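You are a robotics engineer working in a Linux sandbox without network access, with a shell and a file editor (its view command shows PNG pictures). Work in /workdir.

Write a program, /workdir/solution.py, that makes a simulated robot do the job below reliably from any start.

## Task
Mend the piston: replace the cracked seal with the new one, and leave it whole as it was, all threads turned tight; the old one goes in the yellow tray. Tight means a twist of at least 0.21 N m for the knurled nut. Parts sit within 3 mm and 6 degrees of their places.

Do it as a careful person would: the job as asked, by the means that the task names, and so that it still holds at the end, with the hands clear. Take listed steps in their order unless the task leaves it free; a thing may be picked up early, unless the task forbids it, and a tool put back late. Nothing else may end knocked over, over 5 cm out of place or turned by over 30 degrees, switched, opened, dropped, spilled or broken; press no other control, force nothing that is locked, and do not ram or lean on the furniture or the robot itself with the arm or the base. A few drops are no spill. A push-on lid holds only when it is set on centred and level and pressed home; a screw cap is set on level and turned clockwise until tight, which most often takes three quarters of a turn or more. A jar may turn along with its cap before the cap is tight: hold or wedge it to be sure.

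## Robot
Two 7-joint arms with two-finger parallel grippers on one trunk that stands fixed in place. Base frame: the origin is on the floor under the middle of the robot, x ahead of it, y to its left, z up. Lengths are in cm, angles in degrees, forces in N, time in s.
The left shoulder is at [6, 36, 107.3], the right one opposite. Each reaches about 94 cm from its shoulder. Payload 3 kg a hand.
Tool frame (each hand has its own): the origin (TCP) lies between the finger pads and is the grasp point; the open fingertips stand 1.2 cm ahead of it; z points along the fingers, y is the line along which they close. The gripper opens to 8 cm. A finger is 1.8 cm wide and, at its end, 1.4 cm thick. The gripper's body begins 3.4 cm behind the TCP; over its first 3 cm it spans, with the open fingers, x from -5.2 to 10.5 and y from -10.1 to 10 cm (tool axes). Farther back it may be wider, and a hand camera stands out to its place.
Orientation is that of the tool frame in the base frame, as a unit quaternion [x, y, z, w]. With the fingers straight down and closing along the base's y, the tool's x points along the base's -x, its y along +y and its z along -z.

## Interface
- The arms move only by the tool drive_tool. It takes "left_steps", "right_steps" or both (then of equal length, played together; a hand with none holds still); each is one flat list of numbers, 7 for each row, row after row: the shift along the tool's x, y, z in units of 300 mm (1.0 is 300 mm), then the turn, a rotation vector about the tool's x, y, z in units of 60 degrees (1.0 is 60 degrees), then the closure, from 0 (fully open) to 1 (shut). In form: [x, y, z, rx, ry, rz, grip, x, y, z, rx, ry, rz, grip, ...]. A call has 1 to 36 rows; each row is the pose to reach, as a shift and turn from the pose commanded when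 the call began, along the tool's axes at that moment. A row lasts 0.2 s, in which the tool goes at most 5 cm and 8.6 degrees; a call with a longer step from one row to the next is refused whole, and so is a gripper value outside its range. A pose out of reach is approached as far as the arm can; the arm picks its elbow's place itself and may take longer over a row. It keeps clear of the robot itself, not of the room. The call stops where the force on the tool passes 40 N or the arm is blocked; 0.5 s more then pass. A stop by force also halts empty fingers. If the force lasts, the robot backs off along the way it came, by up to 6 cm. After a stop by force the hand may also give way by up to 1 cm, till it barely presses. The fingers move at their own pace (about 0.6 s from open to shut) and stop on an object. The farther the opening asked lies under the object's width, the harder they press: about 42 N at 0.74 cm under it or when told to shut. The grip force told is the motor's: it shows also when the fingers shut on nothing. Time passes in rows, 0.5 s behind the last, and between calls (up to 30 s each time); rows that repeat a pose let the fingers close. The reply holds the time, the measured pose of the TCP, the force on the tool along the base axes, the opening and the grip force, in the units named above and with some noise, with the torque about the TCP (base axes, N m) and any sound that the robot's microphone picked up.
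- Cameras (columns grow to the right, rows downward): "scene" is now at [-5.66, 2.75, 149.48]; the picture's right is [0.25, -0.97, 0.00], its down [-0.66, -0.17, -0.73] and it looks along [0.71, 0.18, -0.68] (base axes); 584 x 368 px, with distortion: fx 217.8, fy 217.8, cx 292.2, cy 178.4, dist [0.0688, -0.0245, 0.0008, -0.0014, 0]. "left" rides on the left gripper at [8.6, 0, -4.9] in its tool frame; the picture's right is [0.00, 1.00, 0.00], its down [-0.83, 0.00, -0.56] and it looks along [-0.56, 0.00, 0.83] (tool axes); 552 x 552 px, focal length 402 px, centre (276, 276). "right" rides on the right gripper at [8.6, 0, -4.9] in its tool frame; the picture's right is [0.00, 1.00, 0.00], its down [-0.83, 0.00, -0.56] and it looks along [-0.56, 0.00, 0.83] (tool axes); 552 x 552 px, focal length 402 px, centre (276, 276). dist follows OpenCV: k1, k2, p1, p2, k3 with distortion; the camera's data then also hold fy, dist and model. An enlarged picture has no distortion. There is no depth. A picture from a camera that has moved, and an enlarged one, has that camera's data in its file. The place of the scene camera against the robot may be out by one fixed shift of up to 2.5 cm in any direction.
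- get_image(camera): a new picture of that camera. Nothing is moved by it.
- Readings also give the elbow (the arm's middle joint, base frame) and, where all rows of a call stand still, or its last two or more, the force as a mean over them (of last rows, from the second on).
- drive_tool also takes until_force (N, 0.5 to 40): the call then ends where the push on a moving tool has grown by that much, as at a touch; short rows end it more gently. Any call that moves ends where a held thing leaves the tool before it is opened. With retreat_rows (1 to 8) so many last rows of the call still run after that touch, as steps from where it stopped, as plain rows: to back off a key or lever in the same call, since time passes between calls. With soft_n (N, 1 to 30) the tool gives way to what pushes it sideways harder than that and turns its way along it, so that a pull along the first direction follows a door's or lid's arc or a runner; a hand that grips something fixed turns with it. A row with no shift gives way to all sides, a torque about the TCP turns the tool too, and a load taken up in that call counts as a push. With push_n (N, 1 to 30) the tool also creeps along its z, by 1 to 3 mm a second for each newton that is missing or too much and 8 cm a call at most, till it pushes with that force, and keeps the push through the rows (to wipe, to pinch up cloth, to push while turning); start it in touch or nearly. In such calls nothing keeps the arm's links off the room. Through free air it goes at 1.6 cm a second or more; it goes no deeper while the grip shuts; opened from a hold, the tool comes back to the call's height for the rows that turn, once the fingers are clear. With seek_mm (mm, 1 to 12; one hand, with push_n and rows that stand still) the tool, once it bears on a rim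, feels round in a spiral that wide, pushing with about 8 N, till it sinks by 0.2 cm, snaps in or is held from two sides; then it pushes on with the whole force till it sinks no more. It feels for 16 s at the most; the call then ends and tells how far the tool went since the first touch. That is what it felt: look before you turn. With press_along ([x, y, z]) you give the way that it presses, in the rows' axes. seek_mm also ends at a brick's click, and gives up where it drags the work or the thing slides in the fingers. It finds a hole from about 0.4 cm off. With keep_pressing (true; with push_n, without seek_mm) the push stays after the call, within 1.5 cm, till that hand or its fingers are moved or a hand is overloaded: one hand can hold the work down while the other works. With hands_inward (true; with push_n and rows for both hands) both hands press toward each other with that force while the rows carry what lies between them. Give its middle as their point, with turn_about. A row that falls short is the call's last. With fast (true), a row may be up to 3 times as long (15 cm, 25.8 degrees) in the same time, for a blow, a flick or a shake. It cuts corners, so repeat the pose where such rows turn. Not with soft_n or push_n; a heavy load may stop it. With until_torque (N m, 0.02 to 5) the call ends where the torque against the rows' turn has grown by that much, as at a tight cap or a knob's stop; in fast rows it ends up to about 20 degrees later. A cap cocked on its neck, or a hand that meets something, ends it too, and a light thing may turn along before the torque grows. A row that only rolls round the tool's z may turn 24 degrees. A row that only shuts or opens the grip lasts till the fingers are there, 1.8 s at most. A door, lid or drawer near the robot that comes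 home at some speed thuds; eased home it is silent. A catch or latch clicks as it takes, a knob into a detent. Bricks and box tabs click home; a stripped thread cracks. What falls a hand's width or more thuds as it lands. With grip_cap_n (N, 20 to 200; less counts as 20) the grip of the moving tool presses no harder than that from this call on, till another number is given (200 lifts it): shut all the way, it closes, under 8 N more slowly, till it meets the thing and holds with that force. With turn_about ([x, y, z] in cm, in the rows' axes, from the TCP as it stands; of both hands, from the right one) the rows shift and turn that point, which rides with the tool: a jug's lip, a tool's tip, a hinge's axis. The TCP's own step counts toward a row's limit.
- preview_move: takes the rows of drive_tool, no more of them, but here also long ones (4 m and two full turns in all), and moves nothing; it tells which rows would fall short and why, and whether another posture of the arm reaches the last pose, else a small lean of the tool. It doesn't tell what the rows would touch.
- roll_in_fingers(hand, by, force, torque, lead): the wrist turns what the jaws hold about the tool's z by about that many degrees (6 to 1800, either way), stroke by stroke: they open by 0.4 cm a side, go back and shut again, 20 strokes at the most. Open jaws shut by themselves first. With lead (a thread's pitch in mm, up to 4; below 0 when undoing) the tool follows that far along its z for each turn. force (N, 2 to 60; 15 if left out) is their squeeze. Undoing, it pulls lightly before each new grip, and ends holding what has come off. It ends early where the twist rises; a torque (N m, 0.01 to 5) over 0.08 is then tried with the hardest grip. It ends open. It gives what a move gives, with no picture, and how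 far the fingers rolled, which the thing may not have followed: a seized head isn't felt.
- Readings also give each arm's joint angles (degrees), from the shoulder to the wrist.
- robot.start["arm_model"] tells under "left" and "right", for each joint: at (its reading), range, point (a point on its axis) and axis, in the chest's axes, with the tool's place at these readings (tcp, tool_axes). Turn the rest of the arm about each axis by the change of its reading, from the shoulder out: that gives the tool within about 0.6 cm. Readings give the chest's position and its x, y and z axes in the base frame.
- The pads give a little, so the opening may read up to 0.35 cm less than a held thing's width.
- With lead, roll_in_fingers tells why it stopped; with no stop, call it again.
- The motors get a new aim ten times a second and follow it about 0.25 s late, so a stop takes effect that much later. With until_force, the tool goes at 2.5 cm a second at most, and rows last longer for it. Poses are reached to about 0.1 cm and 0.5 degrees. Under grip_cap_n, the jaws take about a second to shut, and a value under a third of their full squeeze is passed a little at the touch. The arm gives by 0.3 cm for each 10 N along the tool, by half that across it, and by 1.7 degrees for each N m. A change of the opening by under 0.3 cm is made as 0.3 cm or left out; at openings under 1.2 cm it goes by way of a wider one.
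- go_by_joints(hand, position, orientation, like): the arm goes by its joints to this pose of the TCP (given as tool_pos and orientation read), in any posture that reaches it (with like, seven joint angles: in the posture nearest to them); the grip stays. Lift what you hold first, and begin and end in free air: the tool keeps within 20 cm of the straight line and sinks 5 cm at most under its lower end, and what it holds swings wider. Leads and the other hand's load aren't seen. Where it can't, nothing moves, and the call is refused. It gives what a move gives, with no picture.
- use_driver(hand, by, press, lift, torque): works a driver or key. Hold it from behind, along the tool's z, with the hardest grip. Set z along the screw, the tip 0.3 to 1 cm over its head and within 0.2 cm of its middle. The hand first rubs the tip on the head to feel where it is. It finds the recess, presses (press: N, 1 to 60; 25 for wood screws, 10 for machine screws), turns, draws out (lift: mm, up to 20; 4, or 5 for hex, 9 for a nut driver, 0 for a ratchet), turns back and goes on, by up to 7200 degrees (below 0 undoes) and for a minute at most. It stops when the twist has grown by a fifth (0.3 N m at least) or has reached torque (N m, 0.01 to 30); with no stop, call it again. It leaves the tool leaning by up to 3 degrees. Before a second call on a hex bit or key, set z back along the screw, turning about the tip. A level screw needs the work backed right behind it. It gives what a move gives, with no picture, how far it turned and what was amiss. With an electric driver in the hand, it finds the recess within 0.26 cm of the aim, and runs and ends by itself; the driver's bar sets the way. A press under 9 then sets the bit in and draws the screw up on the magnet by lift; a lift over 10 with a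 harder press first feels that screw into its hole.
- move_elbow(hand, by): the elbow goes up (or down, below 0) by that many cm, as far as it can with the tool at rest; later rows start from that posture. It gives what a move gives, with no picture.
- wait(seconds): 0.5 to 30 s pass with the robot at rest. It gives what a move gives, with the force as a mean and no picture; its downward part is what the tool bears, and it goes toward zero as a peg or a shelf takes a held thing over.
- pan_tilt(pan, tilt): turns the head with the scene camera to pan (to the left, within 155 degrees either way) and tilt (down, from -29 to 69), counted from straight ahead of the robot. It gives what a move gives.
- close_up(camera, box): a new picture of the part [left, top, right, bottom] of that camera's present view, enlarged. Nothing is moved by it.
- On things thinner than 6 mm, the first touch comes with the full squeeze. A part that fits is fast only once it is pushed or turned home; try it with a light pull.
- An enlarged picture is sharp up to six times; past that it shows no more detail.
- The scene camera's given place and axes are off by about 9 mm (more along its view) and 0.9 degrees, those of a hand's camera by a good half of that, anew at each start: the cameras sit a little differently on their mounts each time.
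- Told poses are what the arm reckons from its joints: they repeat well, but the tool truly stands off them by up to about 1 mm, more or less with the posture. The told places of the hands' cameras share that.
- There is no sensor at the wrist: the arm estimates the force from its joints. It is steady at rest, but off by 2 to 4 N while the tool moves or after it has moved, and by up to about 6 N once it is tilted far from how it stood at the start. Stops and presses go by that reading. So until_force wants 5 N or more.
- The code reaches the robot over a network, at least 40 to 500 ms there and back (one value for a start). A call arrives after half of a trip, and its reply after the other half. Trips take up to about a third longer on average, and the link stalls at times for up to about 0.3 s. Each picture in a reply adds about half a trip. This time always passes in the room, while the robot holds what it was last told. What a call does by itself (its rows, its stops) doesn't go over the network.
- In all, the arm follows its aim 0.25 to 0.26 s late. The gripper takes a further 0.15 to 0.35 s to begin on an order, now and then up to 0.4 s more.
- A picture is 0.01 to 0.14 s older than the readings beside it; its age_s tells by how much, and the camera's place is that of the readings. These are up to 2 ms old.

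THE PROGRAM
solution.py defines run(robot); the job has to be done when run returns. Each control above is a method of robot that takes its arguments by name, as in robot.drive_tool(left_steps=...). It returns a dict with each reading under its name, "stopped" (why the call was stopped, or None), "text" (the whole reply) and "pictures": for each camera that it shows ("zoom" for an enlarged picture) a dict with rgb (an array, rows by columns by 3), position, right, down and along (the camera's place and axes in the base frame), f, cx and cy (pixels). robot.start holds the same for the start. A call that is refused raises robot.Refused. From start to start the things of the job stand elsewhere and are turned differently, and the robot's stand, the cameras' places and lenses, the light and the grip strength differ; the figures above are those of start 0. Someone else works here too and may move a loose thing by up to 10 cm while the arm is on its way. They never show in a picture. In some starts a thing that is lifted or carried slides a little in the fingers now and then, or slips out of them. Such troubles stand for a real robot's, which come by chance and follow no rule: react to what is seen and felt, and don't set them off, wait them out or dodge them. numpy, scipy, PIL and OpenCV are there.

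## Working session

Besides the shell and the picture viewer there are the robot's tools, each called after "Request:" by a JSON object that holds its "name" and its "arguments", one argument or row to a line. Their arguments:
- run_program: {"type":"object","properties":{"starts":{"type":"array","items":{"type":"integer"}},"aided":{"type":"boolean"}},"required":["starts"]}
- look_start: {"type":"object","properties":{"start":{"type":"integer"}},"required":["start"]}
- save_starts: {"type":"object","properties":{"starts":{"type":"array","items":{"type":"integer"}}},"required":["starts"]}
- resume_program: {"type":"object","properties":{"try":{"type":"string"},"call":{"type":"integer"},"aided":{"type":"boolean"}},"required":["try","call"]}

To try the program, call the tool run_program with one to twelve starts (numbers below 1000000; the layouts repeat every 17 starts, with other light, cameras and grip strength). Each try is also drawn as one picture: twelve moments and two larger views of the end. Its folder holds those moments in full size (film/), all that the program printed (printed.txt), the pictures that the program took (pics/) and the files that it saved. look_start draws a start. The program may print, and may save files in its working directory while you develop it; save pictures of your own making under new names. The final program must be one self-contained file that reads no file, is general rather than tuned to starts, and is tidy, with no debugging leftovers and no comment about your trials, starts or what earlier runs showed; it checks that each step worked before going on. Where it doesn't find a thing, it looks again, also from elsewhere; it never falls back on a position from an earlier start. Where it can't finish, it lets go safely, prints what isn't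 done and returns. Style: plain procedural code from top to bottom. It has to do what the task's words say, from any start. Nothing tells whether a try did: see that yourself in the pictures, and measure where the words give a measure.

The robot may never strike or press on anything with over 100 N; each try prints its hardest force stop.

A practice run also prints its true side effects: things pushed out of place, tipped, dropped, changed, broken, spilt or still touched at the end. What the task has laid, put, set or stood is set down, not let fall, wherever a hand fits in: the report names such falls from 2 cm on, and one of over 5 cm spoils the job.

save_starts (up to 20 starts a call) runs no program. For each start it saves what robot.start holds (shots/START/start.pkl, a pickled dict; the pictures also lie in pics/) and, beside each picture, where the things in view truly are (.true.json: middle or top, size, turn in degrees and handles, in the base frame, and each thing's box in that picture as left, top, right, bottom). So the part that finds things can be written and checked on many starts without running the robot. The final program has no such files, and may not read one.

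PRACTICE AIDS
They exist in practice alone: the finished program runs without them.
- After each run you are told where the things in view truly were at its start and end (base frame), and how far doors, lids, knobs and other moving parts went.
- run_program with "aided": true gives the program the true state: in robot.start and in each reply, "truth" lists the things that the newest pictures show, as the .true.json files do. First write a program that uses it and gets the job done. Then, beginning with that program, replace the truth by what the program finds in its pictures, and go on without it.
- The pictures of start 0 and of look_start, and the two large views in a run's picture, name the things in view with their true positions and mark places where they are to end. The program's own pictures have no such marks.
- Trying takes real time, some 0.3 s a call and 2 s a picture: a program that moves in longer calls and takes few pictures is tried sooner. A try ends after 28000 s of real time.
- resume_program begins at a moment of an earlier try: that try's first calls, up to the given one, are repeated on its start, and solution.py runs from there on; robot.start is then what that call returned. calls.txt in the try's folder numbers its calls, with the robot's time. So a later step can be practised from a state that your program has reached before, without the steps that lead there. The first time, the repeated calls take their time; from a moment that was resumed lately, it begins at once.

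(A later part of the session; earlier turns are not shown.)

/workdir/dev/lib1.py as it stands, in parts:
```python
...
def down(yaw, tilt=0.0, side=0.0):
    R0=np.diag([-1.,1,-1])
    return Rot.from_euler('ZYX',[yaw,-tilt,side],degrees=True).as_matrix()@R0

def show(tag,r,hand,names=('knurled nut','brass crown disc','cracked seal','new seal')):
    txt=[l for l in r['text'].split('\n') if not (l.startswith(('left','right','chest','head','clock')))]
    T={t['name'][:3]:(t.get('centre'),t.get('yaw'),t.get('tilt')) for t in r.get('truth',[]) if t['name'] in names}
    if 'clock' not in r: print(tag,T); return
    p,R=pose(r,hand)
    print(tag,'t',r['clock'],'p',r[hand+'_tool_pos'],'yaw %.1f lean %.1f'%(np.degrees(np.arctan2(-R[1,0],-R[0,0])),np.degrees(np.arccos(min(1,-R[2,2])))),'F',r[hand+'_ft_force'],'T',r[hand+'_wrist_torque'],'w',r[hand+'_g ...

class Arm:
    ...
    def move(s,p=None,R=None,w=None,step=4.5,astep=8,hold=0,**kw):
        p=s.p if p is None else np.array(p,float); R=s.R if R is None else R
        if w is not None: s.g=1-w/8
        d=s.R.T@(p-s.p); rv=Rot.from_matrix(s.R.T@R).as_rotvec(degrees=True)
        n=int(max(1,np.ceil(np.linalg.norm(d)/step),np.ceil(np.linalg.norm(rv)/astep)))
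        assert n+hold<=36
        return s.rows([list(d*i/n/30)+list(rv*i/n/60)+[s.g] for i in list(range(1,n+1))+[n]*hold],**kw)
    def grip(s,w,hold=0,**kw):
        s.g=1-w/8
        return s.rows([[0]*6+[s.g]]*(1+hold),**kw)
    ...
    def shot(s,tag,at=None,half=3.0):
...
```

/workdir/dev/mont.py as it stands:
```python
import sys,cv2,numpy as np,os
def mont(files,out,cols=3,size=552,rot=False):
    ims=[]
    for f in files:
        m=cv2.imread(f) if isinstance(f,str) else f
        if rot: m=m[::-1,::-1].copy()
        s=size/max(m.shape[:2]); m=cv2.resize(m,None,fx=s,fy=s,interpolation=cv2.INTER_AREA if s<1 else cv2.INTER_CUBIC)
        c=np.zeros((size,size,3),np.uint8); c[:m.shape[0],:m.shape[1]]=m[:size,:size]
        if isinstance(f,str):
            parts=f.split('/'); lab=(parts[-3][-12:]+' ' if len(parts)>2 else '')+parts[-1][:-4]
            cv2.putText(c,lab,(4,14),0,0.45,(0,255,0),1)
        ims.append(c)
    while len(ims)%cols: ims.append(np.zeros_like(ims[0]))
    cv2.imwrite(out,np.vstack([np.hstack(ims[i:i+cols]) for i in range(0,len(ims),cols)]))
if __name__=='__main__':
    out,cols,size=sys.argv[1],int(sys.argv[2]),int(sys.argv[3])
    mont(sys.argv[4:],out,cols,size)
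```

```bash
cd /workdir; ls runs/006*; cat runs/006*/printed.txt | sed -e "s/'new': (\[64.6, 20.1, 74.5\], -66.0, 0),//; s/'bra': (\[68.2, 30.8, 83.1\], -45.0, 0),//; s/, 'cra': (\[68.2, 30.8, 82.1\], -45.0, 0)//" | cut -c1-300
```

```text
calls.txt
film
film.png
log.pkl
pics
printed.txt
solution.py
view t 5.0 p [66.15, 28.53, 95.83] yaw 45.0 lean 0.1 F [0.8, 2.4, 1.8] T [-0.33, 0.02, 0.03] w 8.0 0.0 j7 56.7 | [] {  'knu': ([68.2, 30.8, 84.4], -45.0, 0)}
  cal {  'knu': ([68.2, 30.8, 84.4], -45.0, 0)}
view t 6.8 p [64.05, 26.5, 90.07] yaw 45.0 lean 19.6 F [1.3, 2.8, 2.3] T [-0.29, 0.2, -0.05] w 8.0 0.1 j7 86.5 | [] {  'knu': ([68.2, 30.8, 84.4], -45.0, 0)}
  cal {  'knu': ([68.2, 30.8, 84.4], -45.0, 0)}
view t 8.5 p [68.27, 30.77, 87.98] yaw 45.0 lean 0.1 F [0.6, 0.6, 2.5] T [-0.21, 0.08, 0.14] w 8.0 0.1 j7 57.4 | [] {  'knu': ([68.2, 30.8, 84.4], -45.0, 0)}
  cal {  'knu': ([68.2, 30.8, 84.4], -45.0, 0)}
view t 10.8 p [68.16, 30.79, 88.06] yaw 90.0 lean 0.0 F [1.0, 0.9, 1.1] T [-0.18, 0.16, 0.08] w 8.0 0.1 j7 99.2 | [] {  'knu': ([68.2, 30.8, 84.4], -45.0, 0)}
  cal {  'knu': ([68.2, 30.8, 84.4], -45.0, 0)}
view t 15.3 p [68.28, 30.68, 88.02] yaw -45.0 lean 0.3 F [1.2, 0.9, 2.0] T [-0.14, 0.14, 0.18] w 8.0 0.0 j7 -24.7 | [] {  'knu': ([68.2, 30.8, 84.4], -45.0, 0)}
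  cal {  'knu': ([68.2, 30.8, 84.4], -45.0, 0)}
view t 18.8 p [68.22, 30.77, 87.97] yaw -135.0 lean 0.2 F [1.2, 2.4, 1.3] T [-0.3, 0.29, 0.0] w 8.0 0.0 j7 -106.3 | [] {  'knu': ([68.2, 30.8, 84.4], -45.0, 0)}
  cal {  'knu': ([68.2, 30.8, 84.4], -45.0, 0)}
roll t 21.6 p [68.23, 30.76, 85.13] yaw 139.3 lean 0.2 F [-0.1, 0.3, 1.4] T [0.01, 0.07, -0.05] w 4.2 0.2 j7 -183.9 | [] {  'knu': ([68.2, 30.8, 84.4], -45.0, 0)}
grip t 23.7 p [68.28, 30.76, 85.15] yaw 139.7 lean 0.3 F [-0.1, 0.8, 1.9] T [-0.17, 0.27, 0.08] w 2.86 41.3 j7 -184.0 | [] {  'knu': ([68.2, 30.8, 84.4], -45.0, 0)}
turn t 26.8 p [68.28, 30.72, 85.24] yaw 65.3 lean 0.3 F [-1.7, 1.0, 5.4] T [-0.35, 0.19, -0.13] w 2.82 39.7 j7 75.7 | [] {  'knu': ([68.2, 30.8, 84.5], -115.0, 0)}
open t 28.0 p [68.25, 30.79, 85.15] yaw 65.0 lean 0.3 F [1.0, 1.9, 1.4] T [-0.31, 0.19, -0.08] w 4.21 0.0 j7 75.4 | [] {  'knu': ([68.2, 30.8, 84.5], -116.0, 0)}
back t 31.1 p [68.25, 30.78, 85.17] yaw 139.8 lean 0.1 F [0.3, 1.8, 1.8] T [-0.28, 0.11, 0.01] w 4.21 0.1 j7 -183.7 | [] {  'knu': ([68.2, 30.8, 84.5], -116.0, 0)}
grip t 33.0 p [68.25, 30.78, 85.27] yaw 139.9 lean 0.1 F [-1.0, 4.3, 3.2] T [-0.29, 0.03, -0.1] w 2.83 37.1 j7 -183.5 | [] {  'knu': ([68.2, 30.8, 84.5], -113.0, 0)}
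turn t 36.1 p [68.28, 30.74, 85.36] yaw 65.3 lean 0.1 F [3.5, 4.0, 4.8] T [-0.19, 0.42, -0.14] w 2.82 35.8 j7 76.0 | [] {  'knu': ([68.2, 30.8, 84.6], 173.0, 0)}
open t 37.3 p [68.18, 30.72, 85.26] yaw 64.9 lean 0.1 F [1.6, 1.3, 2.0] T [-0.33, 0.25, 0.08] w 4.21 0.2 j7 75.7 | [] {  'knu': ([68.2, 30.8, 84.6], 173.0, 0)}
back t 40.4 p [68.25, 30.78, 85.29] yaw 139.7 lean 0.2 F [0.9, 0.6, 2.0] T [-0.15, 0.23, -0.04] w 4.21 0.0 j7 -183.9 | [] {  'knu': ([68.2, 30.8, 84.6], 173.0, 0)}
grip t 42.5 p [68.28, 30.78, 85.32] yaw 140.2 lean 0.3 F [4.6, 2.1, 1.8] T [0.0, 0.38, 0.11] w 2.83 33.2 j7 -183.2 | [] {  'knu': ([68.2, 30.8, 84.6], 175.0, 0)}
turn t 45.6 p [68.29, 30.72, 85.43] yaw 65.0 lean 0.2 F [0.2, 1.5, 3.6] T [-0.18, 0.13, -0.1] w 2.82 33.3 j7 75.7 | [] {  'knu': ([68.2, 30.8, 84.7], 100.0, 0)}
open t 46.7 p [68.21, 30.69, 85.24] yaw 65.0 lean 0.0 F [0.3, 1.7, 0.9] T [-0.21, 0.26, 0.05] w 4.21 0.0 j7 75.7 | [] {  'knu': ([68.2, 30.8, 84.7], 100.0, 0)}
back t 49.8 p [68.24, 30.7, 85.29] yaw 139.5 lean 0.0 F [1.3, 0.9, 2.1] T [-0.15, 0.25, 0.0] w 4.21 0.2 j7 -184.0 | [] {  'knu': ([68.2, 30.8, 84.7], 100.0, 0)}
grip t 51.9 p [68.28, 30.77, 85.46] yaw 140.0 lean 0.2 F [4.5, 1.5, 1.2] T [-0.14, 0.26, 0.08] w 2.83 33.4 j7 -183.6 | [] {  'knu': ([68.2, 30.8, 84.7], 103.0, 0)}
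turn t 54.9 p [68.28, 30.71, 85.58] yaw 65.3 lean 0.2 F [0.3, -0.1, 2.8] T [-0.09, 0.26, 0.0] w 2.83 33.0 j7 75.9 | [] {  'knu': ([68.2, 30.8, 84.8], 28.0, 0)}
open t 56.2 p [68.25, 30.79, 85.51] yaw 64.9 lean 0.1 F [1.1, -0.3, 0.5] T [-0.21, 0.25, -0.1] w 4.23 0.0 j7 75.5 | [] {  'knu': ([68.2, 30.8, 84.8], 28.0, 0)}
back t 59.5 p [68.24, 30.79, 85.42] yaw 139.8 lean 0.3 F [1.2, 1.6, 0.8] T [-0.2, 0.19, 0.07] w 4.23 0.1 j7 -183.7 | [] {  'knu': ([68.2, 30.8, 84.8], 28.0, 0)}
grip t 61.6 p [68.27, 30.76, 85.66] yaw 140.0 lean 0.4 F [4.5, 4.4, 2.0] T [-0.33, 0.37, 0.0] w 2.82 32.7 j7 -183.3 | [] {  'knu': ([68.2, 30.8, 84.8], 31.0, 0)}
turn t 64.8 p [68.28, 30.72, 85.76] yaw 65.0 lean 0.1 F [-0.2, 1.7, 2.4] T [-0.04, 0.08, 0.09] w 2.82 32.8 j7 76.0 | [] {  'knu': ([68.2, 30.8, 84.9], -44.0, 0)}
open t 66.0 p [68.23, 30.7, 85.59] yaw 64.9 lean 0.1 F [0.1, 0.9, 1.1] T [-0.16, 0.25, 0.02] w 4.21 0.1 j7 76.0 | [] {  'knu': ([68.2, 30.8, 84.9], -44.0, 0)}
back t 69.1 p [68.3, 30.68, 85.65] yaw 139.6 lean 0.4 F [1.0, 1.9, 2.1] T [-0.28, 0.28, -0.01] w 4.21 0.1 j7 -183.6 | [] {  'knu': ([68.2, 30.8, 84.9], -44.0, 0)}
grip t 71.2 p [68.22, 30.81, 85.66] yaw 140.1 lean 0.1 F [2.1, 4.9, 4.1] T [-0.32, 0.15, -0.05] w 2.82 36.4 j7 -183.4 | [] {  'knu': ([68.2, 30.8, 84.9], -40.0, 0)}
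turn t 74.4 p [68.3, 30.82, 85.76] yaw 65.2 lean 0.3 F [1.6, 1.4, 5.7] T [-0.17, 0.16, 0.14] w 2.82 36.6 j7 75.9 | [] {  'knu': ([68.2, 30.8, 85.0], -115.0, 0)}
open t 75.5 p [68.15, 30.8, 85.6] yaw 64.8 lean 0.3 F [-0.1, 0.0, 2.7] T [0.06, 0.13, 0.03] w 4.21 0.0 j7 75.5 | [] {  'knu': ([68.2, 30.8, 85.0], -115.0, 0)}
back t 78.7 p [68.2, 30.76, 85.58] yaw 139.9 lean 0.4 F [0.9, 1.1, 1.9] T [-0.14, 0.07, 0.01] w 4.21 0.0 j7 -183.9 | [] {  'knu': ([68.2, 30.8, 85.0], -115.0, 0)}
grip t 80.8 p [68.24, 30.8, 85.77] yaw 140.1 lean 0.2 F [-0.4, 3.8, 3.3] T [-0.21, 0.13, 0.05] w 2.82 33.2 j7 -183.6 | [] {  'knu': ([68.2, 30.8, 85.0], -112.0, 0)}
turn t 83.9 p [68.3, 30.77, 85.86] yaw 65.3 lean 0.4 F [2.4, 2.3, 3.0] T [-0.34, 0.23, 0.01] w 2.82 33.1 j7 76.7 | [] {  'knu': ([68.2, 30.8, 85.1], 173.0, 0)}
pull t 85.1 p [68.3, 30.77, 85.86] yaw 65.3 lean 0.4 F [0.6, 1.4, 1.6] T [-0.33, 0.16, 0.01] w 2.82 33.2 j7 76.7 | ["stopped in row 2 (left hand): the force on the tool changed by as much as was asked; the commanded pose now lies on the row's line, as far along as the tool got"] {  'knu': ([68.2, 30
open t 87.8 p [68.3, 30.77, 85.86] yaw 65.3 lean 0.4 F [-0.1, 1.6, 1.5] T [-0.34, 0.16, -0.03] w 4.21 0.1 j7 76.7 | [] {  'knu': ([68.2, 30.8, 85.1], 173.0, 0)}
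back t 90.9 p [68.23, 30.75, 85.9] yaw 139.5 lean 0.1 F [1.0, 1.5, 1.7] T [-0.36, 0.26, -0.03] w 4.21 0.1 j7 -183.8 | [] {  'knu': ([68.2, 30.8, 85.1], 173.0, 0)}
grip t 93.0 p [68.25, 30.79, 85.8] yaw 140.1 lean 0.1 F [0.5, 4.0, 1.5] T [-0.1, 0.2, 0.06] w 2.83 33.3 j7 -183.2 | [] {  'knu': ([68.2, 30.8, 85.1], 175.0, 0)}
turn t 96.1 p [68.28, 30.78, 85.84] yaw 64.9 lean 0.3 F [0.4, 2.2, 2.1] T [-0.27, 0.23, -0.14] w 2.82 33.5 j7 75.8 | [] {  'knu': ([68.2, 30.8, 85.1], 100.0, 0)}
pull t 97.1 p [68.24, 30.77, 86.27] yaw 64.8 lean 0.3 F [0.7, 1.2, 0.4] T [-0.2, 0.15, -0.03] w 2.83 32.7 j7 75.7 | [] {  'knu': ([68.2, 30.8, 85.5], 100.0, 0)}
lift t 98.4 p [68.22, 30.72, 89.09] yaw 64.8 lean 0.4 F [1.9, 1.6, 1.9] T [-0.24, 0.31, -0.07] w 2.82 33.1 j7 74.3 | [] {  'knu': ([68.2, 30.7, 88.4], 100.0, 1)}
  nut held {  'knu': ([68.2, 30.7, 88.4], 100.0, 1)}
  all {  'knu': ([68.2, 30.7, 88.4], 100.0, 1)}
set t 104.5 p [56.25, 30.06, 75.48] yaw 15.1 lean 0.1 F [2.1, -0.3, 1.7] T [-0.17, 0.38, -0.11] w 2.83 33.6 j7 37.4 | ["stopped in row 7 (left hand): the force on the tool changed by as much as was asked; the commanded pose now lies on the row's line, as far along as the tool got"] {  'knu': ([56.2,
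open t 105.8 p [56.25, 30.07, 75.48] yaw 15.1 lean 0.1 F [2.2, -0.2, 1.6] T [-0.15, 0.39, -0.09] w 5.54 0.3 j7 37.4 | [] {  'knu': ([56.2, 30.0, 74.8], 50.0, 0)}
  nut parked {  'knu': ([56.2, 30.0, 74.8], 50.0, 0)}
  no nut {  'knu': ([56.2, 30.0, 74.8], 50.0, 0)}
at t 110.5 p [68.2, 30.71, 83.95] yaw 44.9 lean 0.2 F [0.8, 0.3, 2.7] T [-0.18, 0.19, -0.04] w 6.03 0.0 j7 57.1 | [] {  'knu': ([56.2, 30.0, 74.8], 50.0, 0)}
grip t 112.4 p [68.28, 30.71, 83.97] yaw 44.9 lean 0.1 F [1.6, 0.4, 2.4] T [-0.25, 0.28, 0.01] w 4.06 40.9 j7 57.9 | [] { 'bra': ([68.3, 30.8, 83.1], -45.0, 0), 'knu': ([56.2, 30.0, 74.8], 50.0, 0)}
lift t 115.0 p [68.24, 30.74, 88.02] yaw 44.9 lean 0.1 F [1.6, 1.8, 0.2] T [-0.29, 0.26, -0.09] w 4.06 41.0 j7 56.7 | [] { 'bra': ([68.2, 30.8, 87.2], -45.0, 0), 'knu': ([56.2, 30.0, 74.8], 50.0, 0)}
  disc held { 'bra': ([68.2, 30.8, 87.2], -45.0, 0), 'knu': ([56.2, 30.0, 74.8], 50.0, 0)}
  all { 'bra': ([68.2, 30.8, 87.2], -45.0, 0), 'knu': ([56.2, 30.0, 74.8], 50.0, 0)}
set t 121.3 p [59.04, 38.46, 75.34] yaw -15.2 lean 0.2 F [1.1, 2.2, 2.4] T [-0.31, 0.04, 0.1] w 4.06 41.1 j7 0.4 | ["stopped in row 8 (left hand): the force on the tool changed by as much as was asked; the commanded pose now lies on the row's line, as far along as the tool got"] { 'bra': ([59.1, 38.
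open t 122.6 p [59.03, 38.5, 75.35] yaw -15.2 lean 0.4 F [0.7, 2.5, 3.2] T [-0.44, 0.09, 0.01] w 5.96 0.0 j7 -0.1 | [] { 'bra': ([59.1, 38.4, 74.5], -105.0, 0), 'knu': ([56.2, 30.0, 74.8], 50.0, 0)}
  disc parked { 'bra': ([59.1, 38.4, 74.5], -105.0, 0), 'knu': ([56.2, 30.0, 74.8], 50.0, 0)}
  no disc { 'bra': ([59.1, 38.4, 74.5], -105.0, 0), 'knu': ([56.2, 30.0, 74.8], 50.0, 0)}
at t 128.2 p [68.17, 30.63, 82.84] yaw 44.6 lean 0.1 F [3.0, 0.8, 2.0] T [-0.14, 0.45, 0.01] w 6.46 0.1 j7 58.3 | [] { 'bra': ([59.1, 38.4, 74.5], -105.0, 0), 'knu': ([56.2, 30.0, 74.8], 50.0, 0)}
grip t 129.5 p [68.16, 30.67, 82.84] yaw 44.6 lean 0.2 F [3.0, 1.5, 1.8] T [-0.18, 0.5, -0.01] w 4.35 12.8 j7 58.3 | [] { 'bra': ([59.1, 38.4, 74.5], -105.0, 0), 'knu': ([56.2, 30.0, 74.8], 50.0, 0)}
  old gripped { 'bra': ([59.1, 38.4, 74.5], -105.0, 0), 'knu': ([56.2, 30.0, 74.8], 50.0, 0)}
lift t 131.2 p [68.23, 30.68, 83.47] yaw 44.6 lean 0.1 F [-0.3, 0.1, -1.0] T [-0.07, 0.23, -0.11] w 4.35 11.9 j7 58.0 | [] { 'bra': ([59.1, 38.4, 74.5], -105.0, 0), 'knu': ([56.2, 30.0, 74.8], 50.0, 0), 'cra': ([68.3, 30.8, 82.7], -45.0, 2)}
lift t 133.2 p [68.24, 30.81, 86.78] yaw 44.6 lean 0.3 F [1.0, 0.9, 0.9] T [-0.13, 0.25, -0.14] w 4.09 1.6 j7 57.0 | ['stopped in row 8 (left hand): the held thing left the tool; the commanded pose is now the measured one'] { 'bra': ([59.1, 38.4, 74.5], -105.0, 0), 'knu': ([56.2, 30.0, 74.8], 50.0, 
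  old held { 'bra': ([59.1, 38.4, 74.5], -105.0, 0), 'knu': ([56.2, 30.0, 74.8], 50.0, 0), 'cra': ([68.2, 30.9, 85.8], -44.0, 15)}
  bare { 'bra': ([59.1, 38.4, 74.5], -105.0, 0), 'knu': ([56.2, 30.0, 74.8], 50.0, 0), 'cra': ([68.2, 30.9, 85.7], -44.0, 15)}
```

```bash
cd /workdir; cat > dev/logm.py <<'EOF'
import sys,pickle,cv2,numpy as np
sys.path.insert(0,'/workdir/dev')
from mont import mont
L=pickle.load(open(sys.argv[1],'rb'))
idx=eval(sys.argv[2]) if len(sys.argv)>2 else range(len(L))
ims=[]
for i in idx:
    if i>=len(L): break
    m=L[i]['pic']['rgb'][:,:,::-1].copy(); cv2.putText(m,f"{i} {L[i]['tag']}",(4,20),0,0.7,(0,255,0),2); ims.append(m)
mont(ims,'/workdir/pics/m.png',int(sys.argv[3]) if len(sys.argv)>3 else 3,int(sys.argv[4]) if len(sys.argv)>4 else 552)
print([(i,e['tag']) for i,e in enumerate(L)])
EOF
python3 dev/logm.py runs/006_start0/log.pkl "range(6,18)" 4 480
```

```text
[(0, 'cal'), (1, 'cal'), (2, 'cal'), (3, 'cal'), (4, 'cal'), (5, 'cal'), (6, 'nut held'), (7, 'all'), (8, 'nut parked'), (9, 'no nut'), (10, 'disc held'), (11, 'all'), (12, 'disc parked'), (13, 'no disc'), (14, 'old gripped'), (15, 'old held'), (16, 'bare')]
```

View /workdir/pics/m.png

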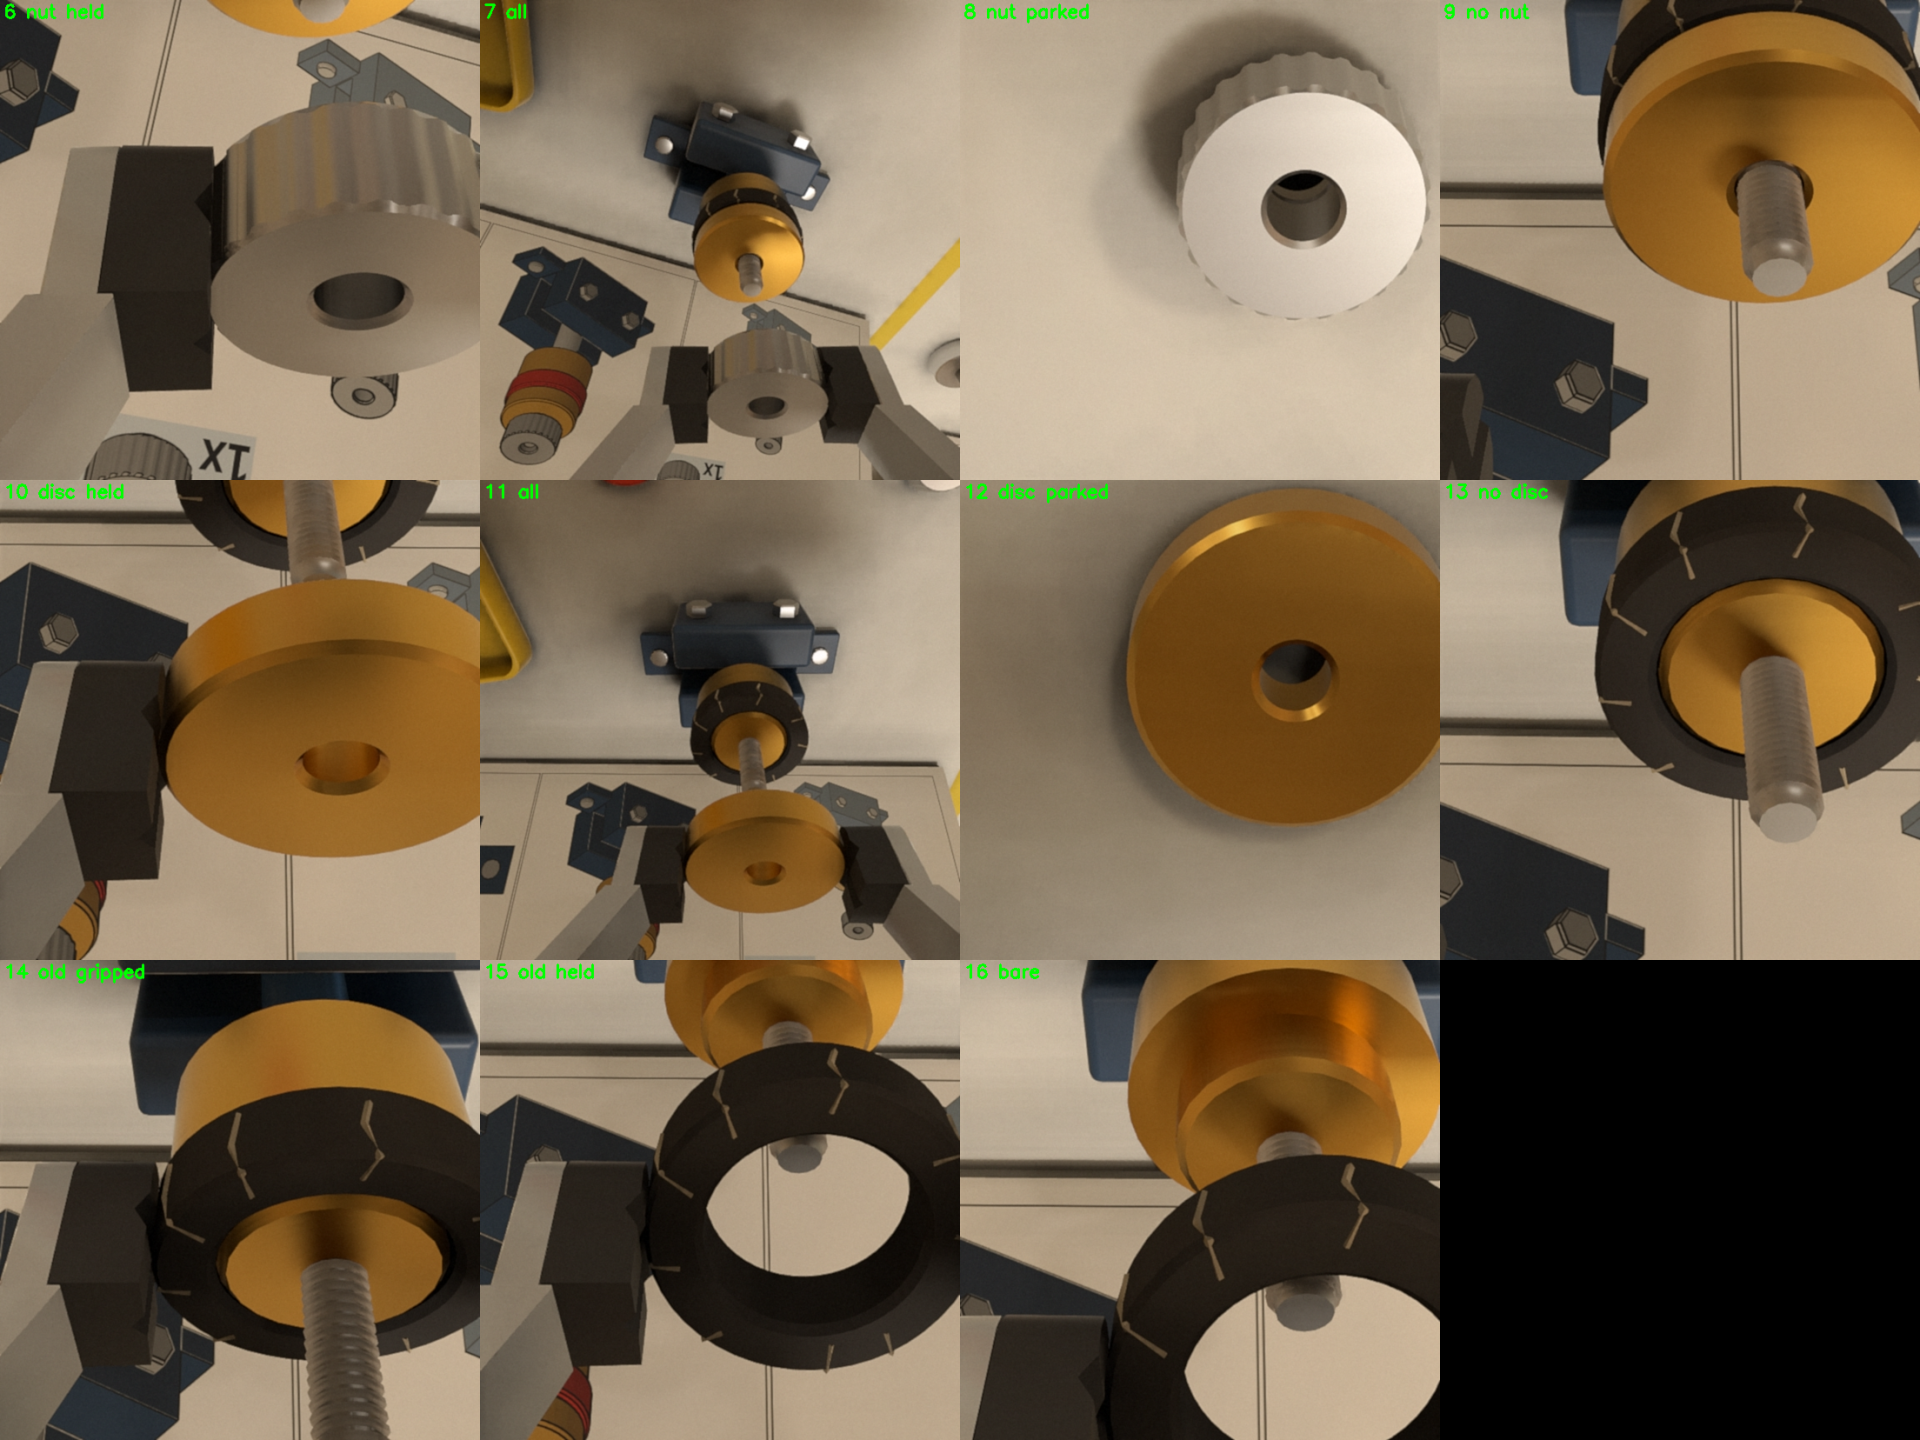

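```bash
cd /workdir; cat dev/lib1.py > solution.py; cat >> solution.py <<'EOF'

def run(robot):
    T={t['name']:t for t in robot.start['truth']}
    c=np.array(T['knurled nut']['centre']); yaw=T['knurled nut']['yaw']+90
    s=np.array(T['new seal']['centre'])
    hand='left' if c[1]>0 else 'right'
    Z=np.array([0,0,1.])
    a=Arm(robot,hand)
    S=lambda tag,r: show(tag,r,hand,('new seal',))
    hd=np.degrees(np.arctan2(*(c-s)[1::-1]))
    a.move(s+25*Z,down(hd),w=6)
    for y in (0,-90):
        a.move(s+22*Z,down(hd+y))
        sc=robot.start['pictures']['scene']; d=a.p+5*Z-sc['position']; z=d@sc['along']
        u=sc['cx']+sc['f']*(d@sc['right'])/z; v=sc['cy']+sc['f']*(d@sc['down'])/z; h=sc['f']*17/z
        r=robot.close_up(camera='scene',box=[int(u-h),int(v-h),int(u+h),int(v+h)])
        a.log.append(dict(tag='hand',pic=r['pictures']['zoom'],p=a.p,R=a.R))
    a.move(s+8*Z,down(hd)); a.shot('seal',s,3.5)
    a.move(s+2*Z,down(hd),hold=1); a.shot('seal',s,3.5)
    S('touch',a.move(s+0.3*Z,step=0.2,until_force=6))
    S('up',a.move([s[0],s[1],a.p[2]+0.1],down(hd)))
    for w in (4.3,4.0,3.7,3.4,3.0):
        S('grip %.1f'%w,a.grip(w,hold=3)); a.shot('w%.1f'%w,s,3.5)
    S('grip',a.grip(5.5)); S('grip',a.grip(3.9,hold=2))
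    S('lift',a.move(a.p+3*Z,step=1)); a.shot('lifted',a.p+0.7*a.R[:,2],3.5)
    S('lift',a.move(a.p+10*Z,down(hd-40))); a.shot('lifted',a.p+0.7*a.R[:,2],3.5)
    S('lift',a.move(a.p-11.5*Z,down(hd))); a.shot('lifted',a.p+0.7*a.R[:,2],3.5)
    S('set',a.move(a.p-2*Z,step=0.2,until_force=6)); a.grip(6); a.move(a.p+10*Z)
EOF
```

```text
(no output)
```

Request:
{"name": "run_program", "arguments": {
  "starts": [0,10,16],
  "aided": true
}}

```text
start 0: the program ran to its end; ended at 39 s after 32 calls; force stops 0; side effects: none; picture: runs/007_start0/film.png
truly, at the start (base frame, cm): new seal middle [64.6, 20.1, 74.5], turned -66.0 degrees; brass crown disc middle [68.2, 30.8, 83.1], turned -45.0 degrees; knurled nut middle [68.2, 30.8, 84.4], turned -45.0 degrees; cracked seal middle [68.2, 30.8, 82.1], turned -45.0 degrees; tray top [76.7, 15.4, 74.4], turned -37.0 degrees; walnut tamper grip middle [46.0, 44.5, 75.8], turned -45.0 degrees; brass pommel middle [43.0, 38.7, 74.9], turned -45.0 degrees; blue levelling collar middle [52.2, 49.4, 74.5], turned -45.0 degrees; tamping disc middle [58.1, 55.7, 77.7], turned -45.0 degrees; red towel middle [30.5, 70.4, 76.2], its own corners [[26.9, 66.0, 74.3], [38.8, 63.9, 75.3], [38.6, 69.0, 74.3], [20.8, 77.1, 74.3]], 22% lying open
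truly, at the end (base frame, cm): new seal middle [64.4, 20.2, 74.5], turned -69.0 degrees; brass crown disc middle [68.2, 30.8, 83.1], turned -45.0 degrees; knurled nut middle [68.2, 30.8, 84.4], turned -45.0 degrees; cracked seal middle [68.2, 30.8, 82.1], turned -45.0 degrees; tray top [76.7, 15.4, 74.4], turned -37.0 degrees; yellow tray middle [76.7, 15.4, 75.1], turned -37.0 degrees; leaflet middle [85.6, 38.5, 87.3], turned -46.0 degrees; brass pommel middle [43.0, 38.7, 74.9], turned -45.0 degrees; walnut tamper grip middle [46.0, 44.5, 75.8], turned -45.0 degrees; blue levelling collar middle [52.2, 49.4, 74.5], turned -45.0 degrees; tamping disc middle [58.1, 55.7, 77.7], turned -45.0 degrees
 74.5], -67.0, 0), 'bra': ([68.2, 30.8, 83.1], -45.0, 0), 'knu': ([68.2, 30.8, 84.4], -45.0, 0), 'cra': ([68.2, 30.8, 82.1], -45.0, 0)}
grip 3.4 t 22.4 p [64.56, 20.15, 75.46] yaw 71.7 lean 0.0 F [0.4, 1.0, 1.7] T [-0.15, 0.09, -0.02] w 3.44 4.6 j7 99.6 | [] {'new': ([64.5, 20.1, 74.5], -67.0, 0)}
  w3.4 {'new': ([64.5, 20.1, 74.5], -67.0, 0), 'bra': ([68.2, 30.8, 83.1], -45.0, 0), 'knu': ([68.2, 30.8, 84.4], -45.0, 0), 'cra': ([68.2, 30.8, 82.1], -45.0, 0)}
grip 3.0 t 24.1 p [64.55, 20.15, 75.44] yaw 71.7 lean 0.0 F [0.3, 1.1, 1.3] T [-0.12, 0.1, -0.01] w 2.52 20.5 j7 99.6 | ['stopped in row 3 (left hand): the held thing left the tool; the commanded pose is now the measured one'] {'new': ([64.5, 20.1, 74.5], -67.0, 0)}
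  w3.0 {'new': ([64.5, 20.1, 74.5], -67.0, 0), 'bra': ([68.2, 30.8, 83.1], -45.0, 0), 'knu': ([68.2, 30.8, 84.4], -45.0, 0), 'cra': ([68.2, 30.8, 82.1], -45.0, 0)}
grip t 25.6 p [64.54, 20.15, 75.45] yaw 71.7 lean 0.0 F [0.3, 1.1, 1.4] T [-0.13, 0.1, 0.01] w 5.54 0.1 j7 99.6 | [] {'new': ([64.5, 20.1, 74.5], -67.0, 0)}
grip t 27.9 p [64.52, 20.14, 75.5] yaw 71.7 lean 0.0 F [0.2, 0.8, 1.7] T [-0.18, 0.11, 0.05] w 3.94 7.6 j7 99.6 | [] {'new': ([64.5, 20.1, 74.5], -68.0, 0)}
lift t 29.2 p [64.5, 20.2, 78.42] yaw 71.7 lean 0.0 F [1.7, 0.2, 1.1] T [-0.11, 0.32, 0.01] w 3.92 1.6 j7 98.5 | [] {'new': ([64.5, 20.2, 77.4], -68.0, 0)}
  lifted {'new': ([64.5, 20.2, 77.4], -68.0, 0), 'bra': ([68.2, 30.8, 83.1], -45.0, 0), 'knu': ([68.2, 30.8, 84.4], -45.0, 0), 'cra': ([68.2, 30.8, 82.1], -45.0, 0)}
lift t 31.3 p [64.48, 20.17, 88.49] yaw 31.3 lean 0.1 F [0.3, 0.6, 2.2] T [-0.16, 0.22, -0.03] w 3.92 1.7 j7 58.2 | [] {'new': ([64.4, 20.2, 87.5], -108.0, 0)}
  lifted {'new': ([64.4, 20.2, 87.4], -108.0, 0), 'bra': ([68.2, 30.8, 83.1], -45.0, 0), 'knu': ([68.2, 30.8, 84.4], -45.0, 0), 'cra': ([68.2, 30.8, 82.1], -45.0, 0)}
lift t 33.4 p [64.55, 20.13, 76.92] yaw 71.4 lean 0.3 F [0.0, 0.6, 2.3] T [-0.15, 0.13, 0.05] w 3.92 1.0 j7 98.2 | [] {'new': ([64.5, 20.1, 75.9], -68.0, 0)}
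  lifted {'new': ([64.5, 20.1, 75.9], -68.0, 0), 'bra': ([68.2, 30.8, 83.1], -45.0, 0), 'knu': ([68.2, 30.8, 84.4], -45.0, 0), 'cra': ([68.2, 30.8, 82.1], -45.0, 0)}
set t 36.4 p [64.49, 20.2, 75.32] yaw 71.3 lean 0.3 F [0.1, 0.7, 1.5] T [-0.05, 0.07, 0.11] w 3.92 1.5 j7 98.3 | ["stopped in row 10 (left hand): the force on the tool changed by as much as was asked; the commanded pose now lies on the row's line, as far along as the tool got"] {'new': ([64.4, 20.2, 74.5], -69.0, 0)}

start 10: the program ran to its end; ended at 35 s after 32 calls; force stops 0; side effects: none; picture: runs/007_start10/film.png
truly, at the start (base frame, cm): new seal middle [59.0, -19.4, 74.5], turned 169.0 degrees; brass crown disc middle [70.0, -21.5, 83.1], turned -90.0 degrees; knurled nut middle [70.0, -21.5, 84.4], turned -90.0 degrees; cracked seal middle [70.0, -21.5, 82.1], turned -90.0 degrees; tray top [72.5, -32.3, 74.4], turned -87.0 degrees; walnut tamper grip middle [64.0, 4.0, 75.8], turned -90.0 degrees; brass pommel middle [57.8, 2.0, 74.9], turned -90.0 degrees; blue levelling collar middle [71.8, 3.0, 74.5], turned -90.0 degrees; tamping disc middle [80.5, 3.3, 77.7], turned -90.0 degrees
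truly, at the end (base frame, cm): new seal middle [59.0, -19.4, 74.5], turned 169.0 degrees; brass crown disc middle [70.0, -21.5, 83.1], turned -90.0 degrees; knurled nut middle [70.0, -21.5, 84.4], turned -90.0 degrees; cracked seal middle [70.0, -21.5, 82.1], turned -90.0 degrees; yellow tray middle [72.5, -32.3, 75.1], turned -87.0 degrees; brass pommel middle [57.8, 2.0, 74.9], turned -90.0 degrees; walnut tamper grip middle [64.0, 4.0, 75.8], turned -90.0 degrees; blue levelling collar middle [71.8, 3.0, 74.5], turned -90.0 degrees; tamping disc middle [80.5, 3.3, 77.7], turned -90.0 degrees; leaflet middle [98.2, -18.8, 87.3], turned -89.0 degrees
5], 169.0, 0)}
  w3.7 {'new': ([59.0, -19.3, 74.5], 169.0, 0), 'bra': ([70.0, -21.5, 83.1], -90.0, 0), 'knu': ([70.0, -21.5, 84.4], -90.0, 0), 'cra': ([70.0, -21.5, 82.1], -90.0, 0)}
grip 3.4 t 20.9 p [58.98, -19.43, 75.34] yaw -11.1 lean 0.2 F [-0.5, 0.3, 0.5] T [-0.18, -0.24, -0.02] w 3.44 4.0 j7 39.1 | [] {'new': ([59.0, -19.3, 74.5], 169.0, 0)}
  w3.4 {'new': ([59.0, -19.3, 74.5], 169.0, 0), 'bra': ([70.0, -21.5, 83.1], -90.0, 0), 'knu': ([70.0, -21.5, 84.4], -90.0, 0), 'cra': ([70.0, -21.5, 82.1], -90.0, 0)}
grip 3.0 t 22.5 p [58.98, -19.43, 75.35] yaw -11.1 lean 0.2 F [-0.6, 0.0, 0.3] T [-0.12, -0.26, 0.02] w 3.12 7.1 j7 39.1 | [] {'new': ([59.0, -19.3, 74.5], 169.0, 0)}
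  w3.0 {'new': ([59.0, -19.3, 74.5], 169.0, 0), 'bra': ([70.0, -21.5, 83.1], -90.0, 0), 'knu': ([70.0, -21.5, 84.4], -90.0, 0), 'cra': ([70.0, -21.5, 82.1], -90.0, 0)}
grip t 23.8 p [58.98, -19.43, 75.35] yaw -11.1 lean 0.2 F [-0.6, 0.1, 0.4] T [-0.12, -0.26, 0.02] w 5.52 0.0 j7 39.1 | [] {'new': ([59.0, -19.3, 74.5], 169.0, 0)}
grip t 25.4 p [58.98, -19.42, 75.38] yaw -11.1 lean 0.2 F [-0.5, -0.1, 2.3] T [-0.13, -0.1, 0.02] w 3.73 2.8 j7 39.1 | [] {'new': ([59.0, -19.3, 74.5], 169.0, 0)}
lift t 27.0 p [58.98, -19.49, 78.25] yaw -11.1 lean 0.2 F [0.5, -0.2, -0.8] T [-0.29, 0.02, 0.02] w 4.02 0.1 j7 37.9 | [] {'new': ([59.0, -19.4, 74.5], 169.0, 0)}
  lifted {'new': ([59.0, -19.4, 74.5], 169.0, 0), 'bra': ([70.0, -21.5, 83.1], -90.0, 0), 'knu': ([70.0, -21.5, 84.4], -90.0, 0), 'cra': ([70.0, -21.5, 82.1], -90.0, 0)}
lift t 28.7 p [58.92, -19.5, 88.28] yaw -50.9 lean 0.4 F [-0.8, 0.1, -0.3] T [-0.05, -0.23, 0.1] w 4.02 0.0 j7 70.3 | [] {'new': ([59.0, -19.4, 74.5], 169.0, 0)}
  lifted {'new': ([59.0, -19.4, 74.5], 169.0, 0), 'bra': ([70.0, -21.5, 83.1], -90.0, 0), 'knu': ([70.0, -21.5, 84.4], -90.0, 0), 'cra': ([70.0, -21.5, 82.1], -90.0, 0)}
lift t 30.6 p [58.97, -19.48, 76.87] yaw -10.6 lean 0.3 F [-0.1, 0.9, 0.1] T [-0.08, -0.06, -0.02] w 4.02 0.1 j7 37.9 | [] {'new': ([59.0, -19.4, 74.5], 169.0, 0)}
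  lifted {'new': ([59.0, -19.4, 74.5], 169.0, 0), 'bra': ([70.0, -21.5, 83.1], -90.0, 0), 'knu': ([70.0, -21.5, 84.4], -90.0, 0), 'cra': ([70.0, -21.5, 82.1], -90.0, 0)}
set t 32.5 p [58.95, -19.55, 76.22] yaw -10.9 lean 0.3 F [-0.3, 0.6, 0.9] T [0.0, 0.06, 0.1] w 4.02 0.1 j7 38.2 | ["stopped in row 6 (right hand): the force on the tool changed by as much as was asked; the commanded pose now lies on the row's line, as far along as the tool got"] {'new': ([59.0, -19.4, 74.5], 169.0, 0)}

start 16: the program ran to its end; ended at 49 s after 32 calls; force stops 0; side effects: none; picture: runs/007_start16/film.png
truly, at the start (base frame, cm): new seal middle [63.2, 21.4, 74.5], turned -81.0 degrees; brass crown disc middle [68.2, 30.8, 83.1], turned -45.0 degrees; knurled nut middle [68.2, 30.8, 84.4], turned -45.0 degrees; cracked seal middle [68.2, 30.8, 82.1], turned -45.0 degrees; tray top [78.1, 14.6, 74.4], turned -47.0 degrees; walnut tamper grip middle [46.0, 44.5, 75.8], turned -45.0 degrees; brass pommel middle [43.0, 38.7, 74.9], turned -45.0 degrees; blue levelling collar middle [52.2, 49.4, 74.5], turned -45.0 degrees; tamping disc middle [58.1, 55.7, 77.7], turned -45.0 degrees
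truly, at the end (base frame, cm): new seal middle [63.2, 21.3, 74.5], turned -84.0 degrees; brass crown disc middle [68.2, 30.8, 83.1], turned -45.0 degrees; knurled nut middle [68.2, 30.8, 84.4], turned -45.0 degrees; cracked seal middle [68.2, 30.8, 82.1], turned -45.0 degrees; tray top [78.1, 14.6, 74.4], turned -47.0 degrees; yellow tray middle [78.1, 14.6, 75.1], turned -47.0 degrees; brass pommel middle [43.0, 38.7, 74.9], turned -45.0 degrees; walnut tamper grip middle [46.0, 44.5, 75.8], turned -45.0 degrees; blue levelling collar middle [52.2, 49.4, 74.5], turned -45.0 degrees; leaflet middle [89.5, 41.4, 87.3], turned -40.0 degrees; tamping disc middle [58.1, 55.7, 77.7], turned -45.0 degrees
([68.2, 30.8, 82.1], -45.0, 0)}
grip 3.4 t 30.3 p [63.14, 21.4, 75.34] yaw 61.6 lean 0.4 F [0.8, 0.7, 0.0] T [0.13, 0.04, 0.04] w 2.8 12.1 j7 81.4 | ['stopped in row 2 (left hand): the held thing left the tool; the commanded pose is now the measured one'] {'new': ([63.2, 21.4, 74.5], -84.0, 0)}
  w3.4 {'new': ([63.2, 21.4, 74.5], -84.0, 0), 'bra': ([68.2, 30.8, 83.1], -45.0, 0), 'knu': ([68.2, 30.8, 84.4], -45.0, 0), 'cra': ([68.2, 30.8, 82.1], -45.0, 0)}
grip 3.0 t 32.1 p [63.14, 21.4, 75.37] yaw 61.6 lean 0.4 F [0.5, 0.4, 0.2] T [0.16, 0.04, 0.03] w 2.55 18.3 j7 81.4 | ['stopped in row 2 (left hand): the held thing left the tool; the commanded pose is now the measured one'] {'new': ([63.2, 21.4, 74.5], -85.0, 0)}
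  w3.0 {'new': ([63.2, 21.4, 74.5], -85.0, 0), 'bra': ([68.2, 30.8, 83.1], -45.0, 0), 'knu': ([68.2, 30.8, 84.4], -45.0, 0), 'cra': ([68.2, 30.8, 82.1], -45.0, 0)}
grip t 34.0 p [63.14, 21.4, 75.38] yaw 61.6 lean 0.4 F [0.6, 0.5, 0.4] T [0.15, 0.05, 0.02] w 5.56 0.1 j7 81.4 | [] {'new': ([63.2, 21.4, 74.5], -85.0, 0)}
grip t 36.8 p [63.14, 21.4, 75.41] yaw 61.6 lean 0.4 F [0.5, 0.5, 0.3] T [0.15, 0.04, 0.03] w 4.09 2.7 j7 81.4 | [] {'new': ([63.2, 21.4, 74.5], -85.0, 0)}
lift t 38.3 p [63.13, 21.41, 78.38] yaw 61.6 lean 0.4 F [0.1, 0.8, -0.8] T [0.02, -0.07, 0.09] w 3.81 4.2 j7 80.8 | [] {'new': ([63.1, 21.4, 77.4], -85.0, 0)}
  lifted {'new': ([63.2, 21.4, 77.4], -85.0, 0), 'bra': ([68.2, 30.8, 83.1], -45.0, 0), 'knu': ([68.2, 30.8, 84.4], -45.0, 0), 'cra': ([68.2, 30.8, 82.1], -45.0, 0)}
lift t 40.6 p [63.14, 21.43, 88.44] yaw 21.7 lean 0.2 F [-1.3, 0.8, -1.0] T [0.15, -0.16, 0.05] w 3.78 1.5 j7 42.8 | [] {'new': ([63.2, 21.4, 87.4], -125.0, 0)}
  lifted {'new': ([63.2, 21.4, 87.3], -124.0, 0), 'bra': ([68.2, 30.8, 83.1], -45.0, 0), 'knu': ([68.2, 30.8, 84.4], -45.0, 0), 'cra': ([68.2, 30.8, 82.1], -45.0, 0)}
lift t 43.1 p [63.13, 21.37, 76.89] yaw 62.5 lean 0.2 F [0.5, 1.7, -0.2] T [-0.11, 0.08, 0.02] w 3.78 1.9 j7 81.3 | [] {'new': ([63.2, 21.4, 75.8], -84.0, 0)}
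  lifted {'new': ([63.1, 21.4, 75.8], -84.0, 0), 'bra': ([68.2, 30.8, 83.1], -45.0, 0), 'knu': ([68.2, 30.8, 84.4], -45.0, 0), 'cra': ([68.2, 30.8, 82.1], -45.0, 0)}
set t 46.4 p [63.15, 21.38, 75.4] yaw 62.2 lean 0.2 F [1.1, 1.5, -0.3] T [-0.12, 0.04, -0.03] w 3.81 4.2 j7 81.2 | ["stopped in row 10 (left hand): the force on the tool changed by as much as was asked; the commanded pose now lies on the row's line, as far along as the tool got"] {'new': ([63.2, 21.3, 74.6], -84.0, 0)}
```

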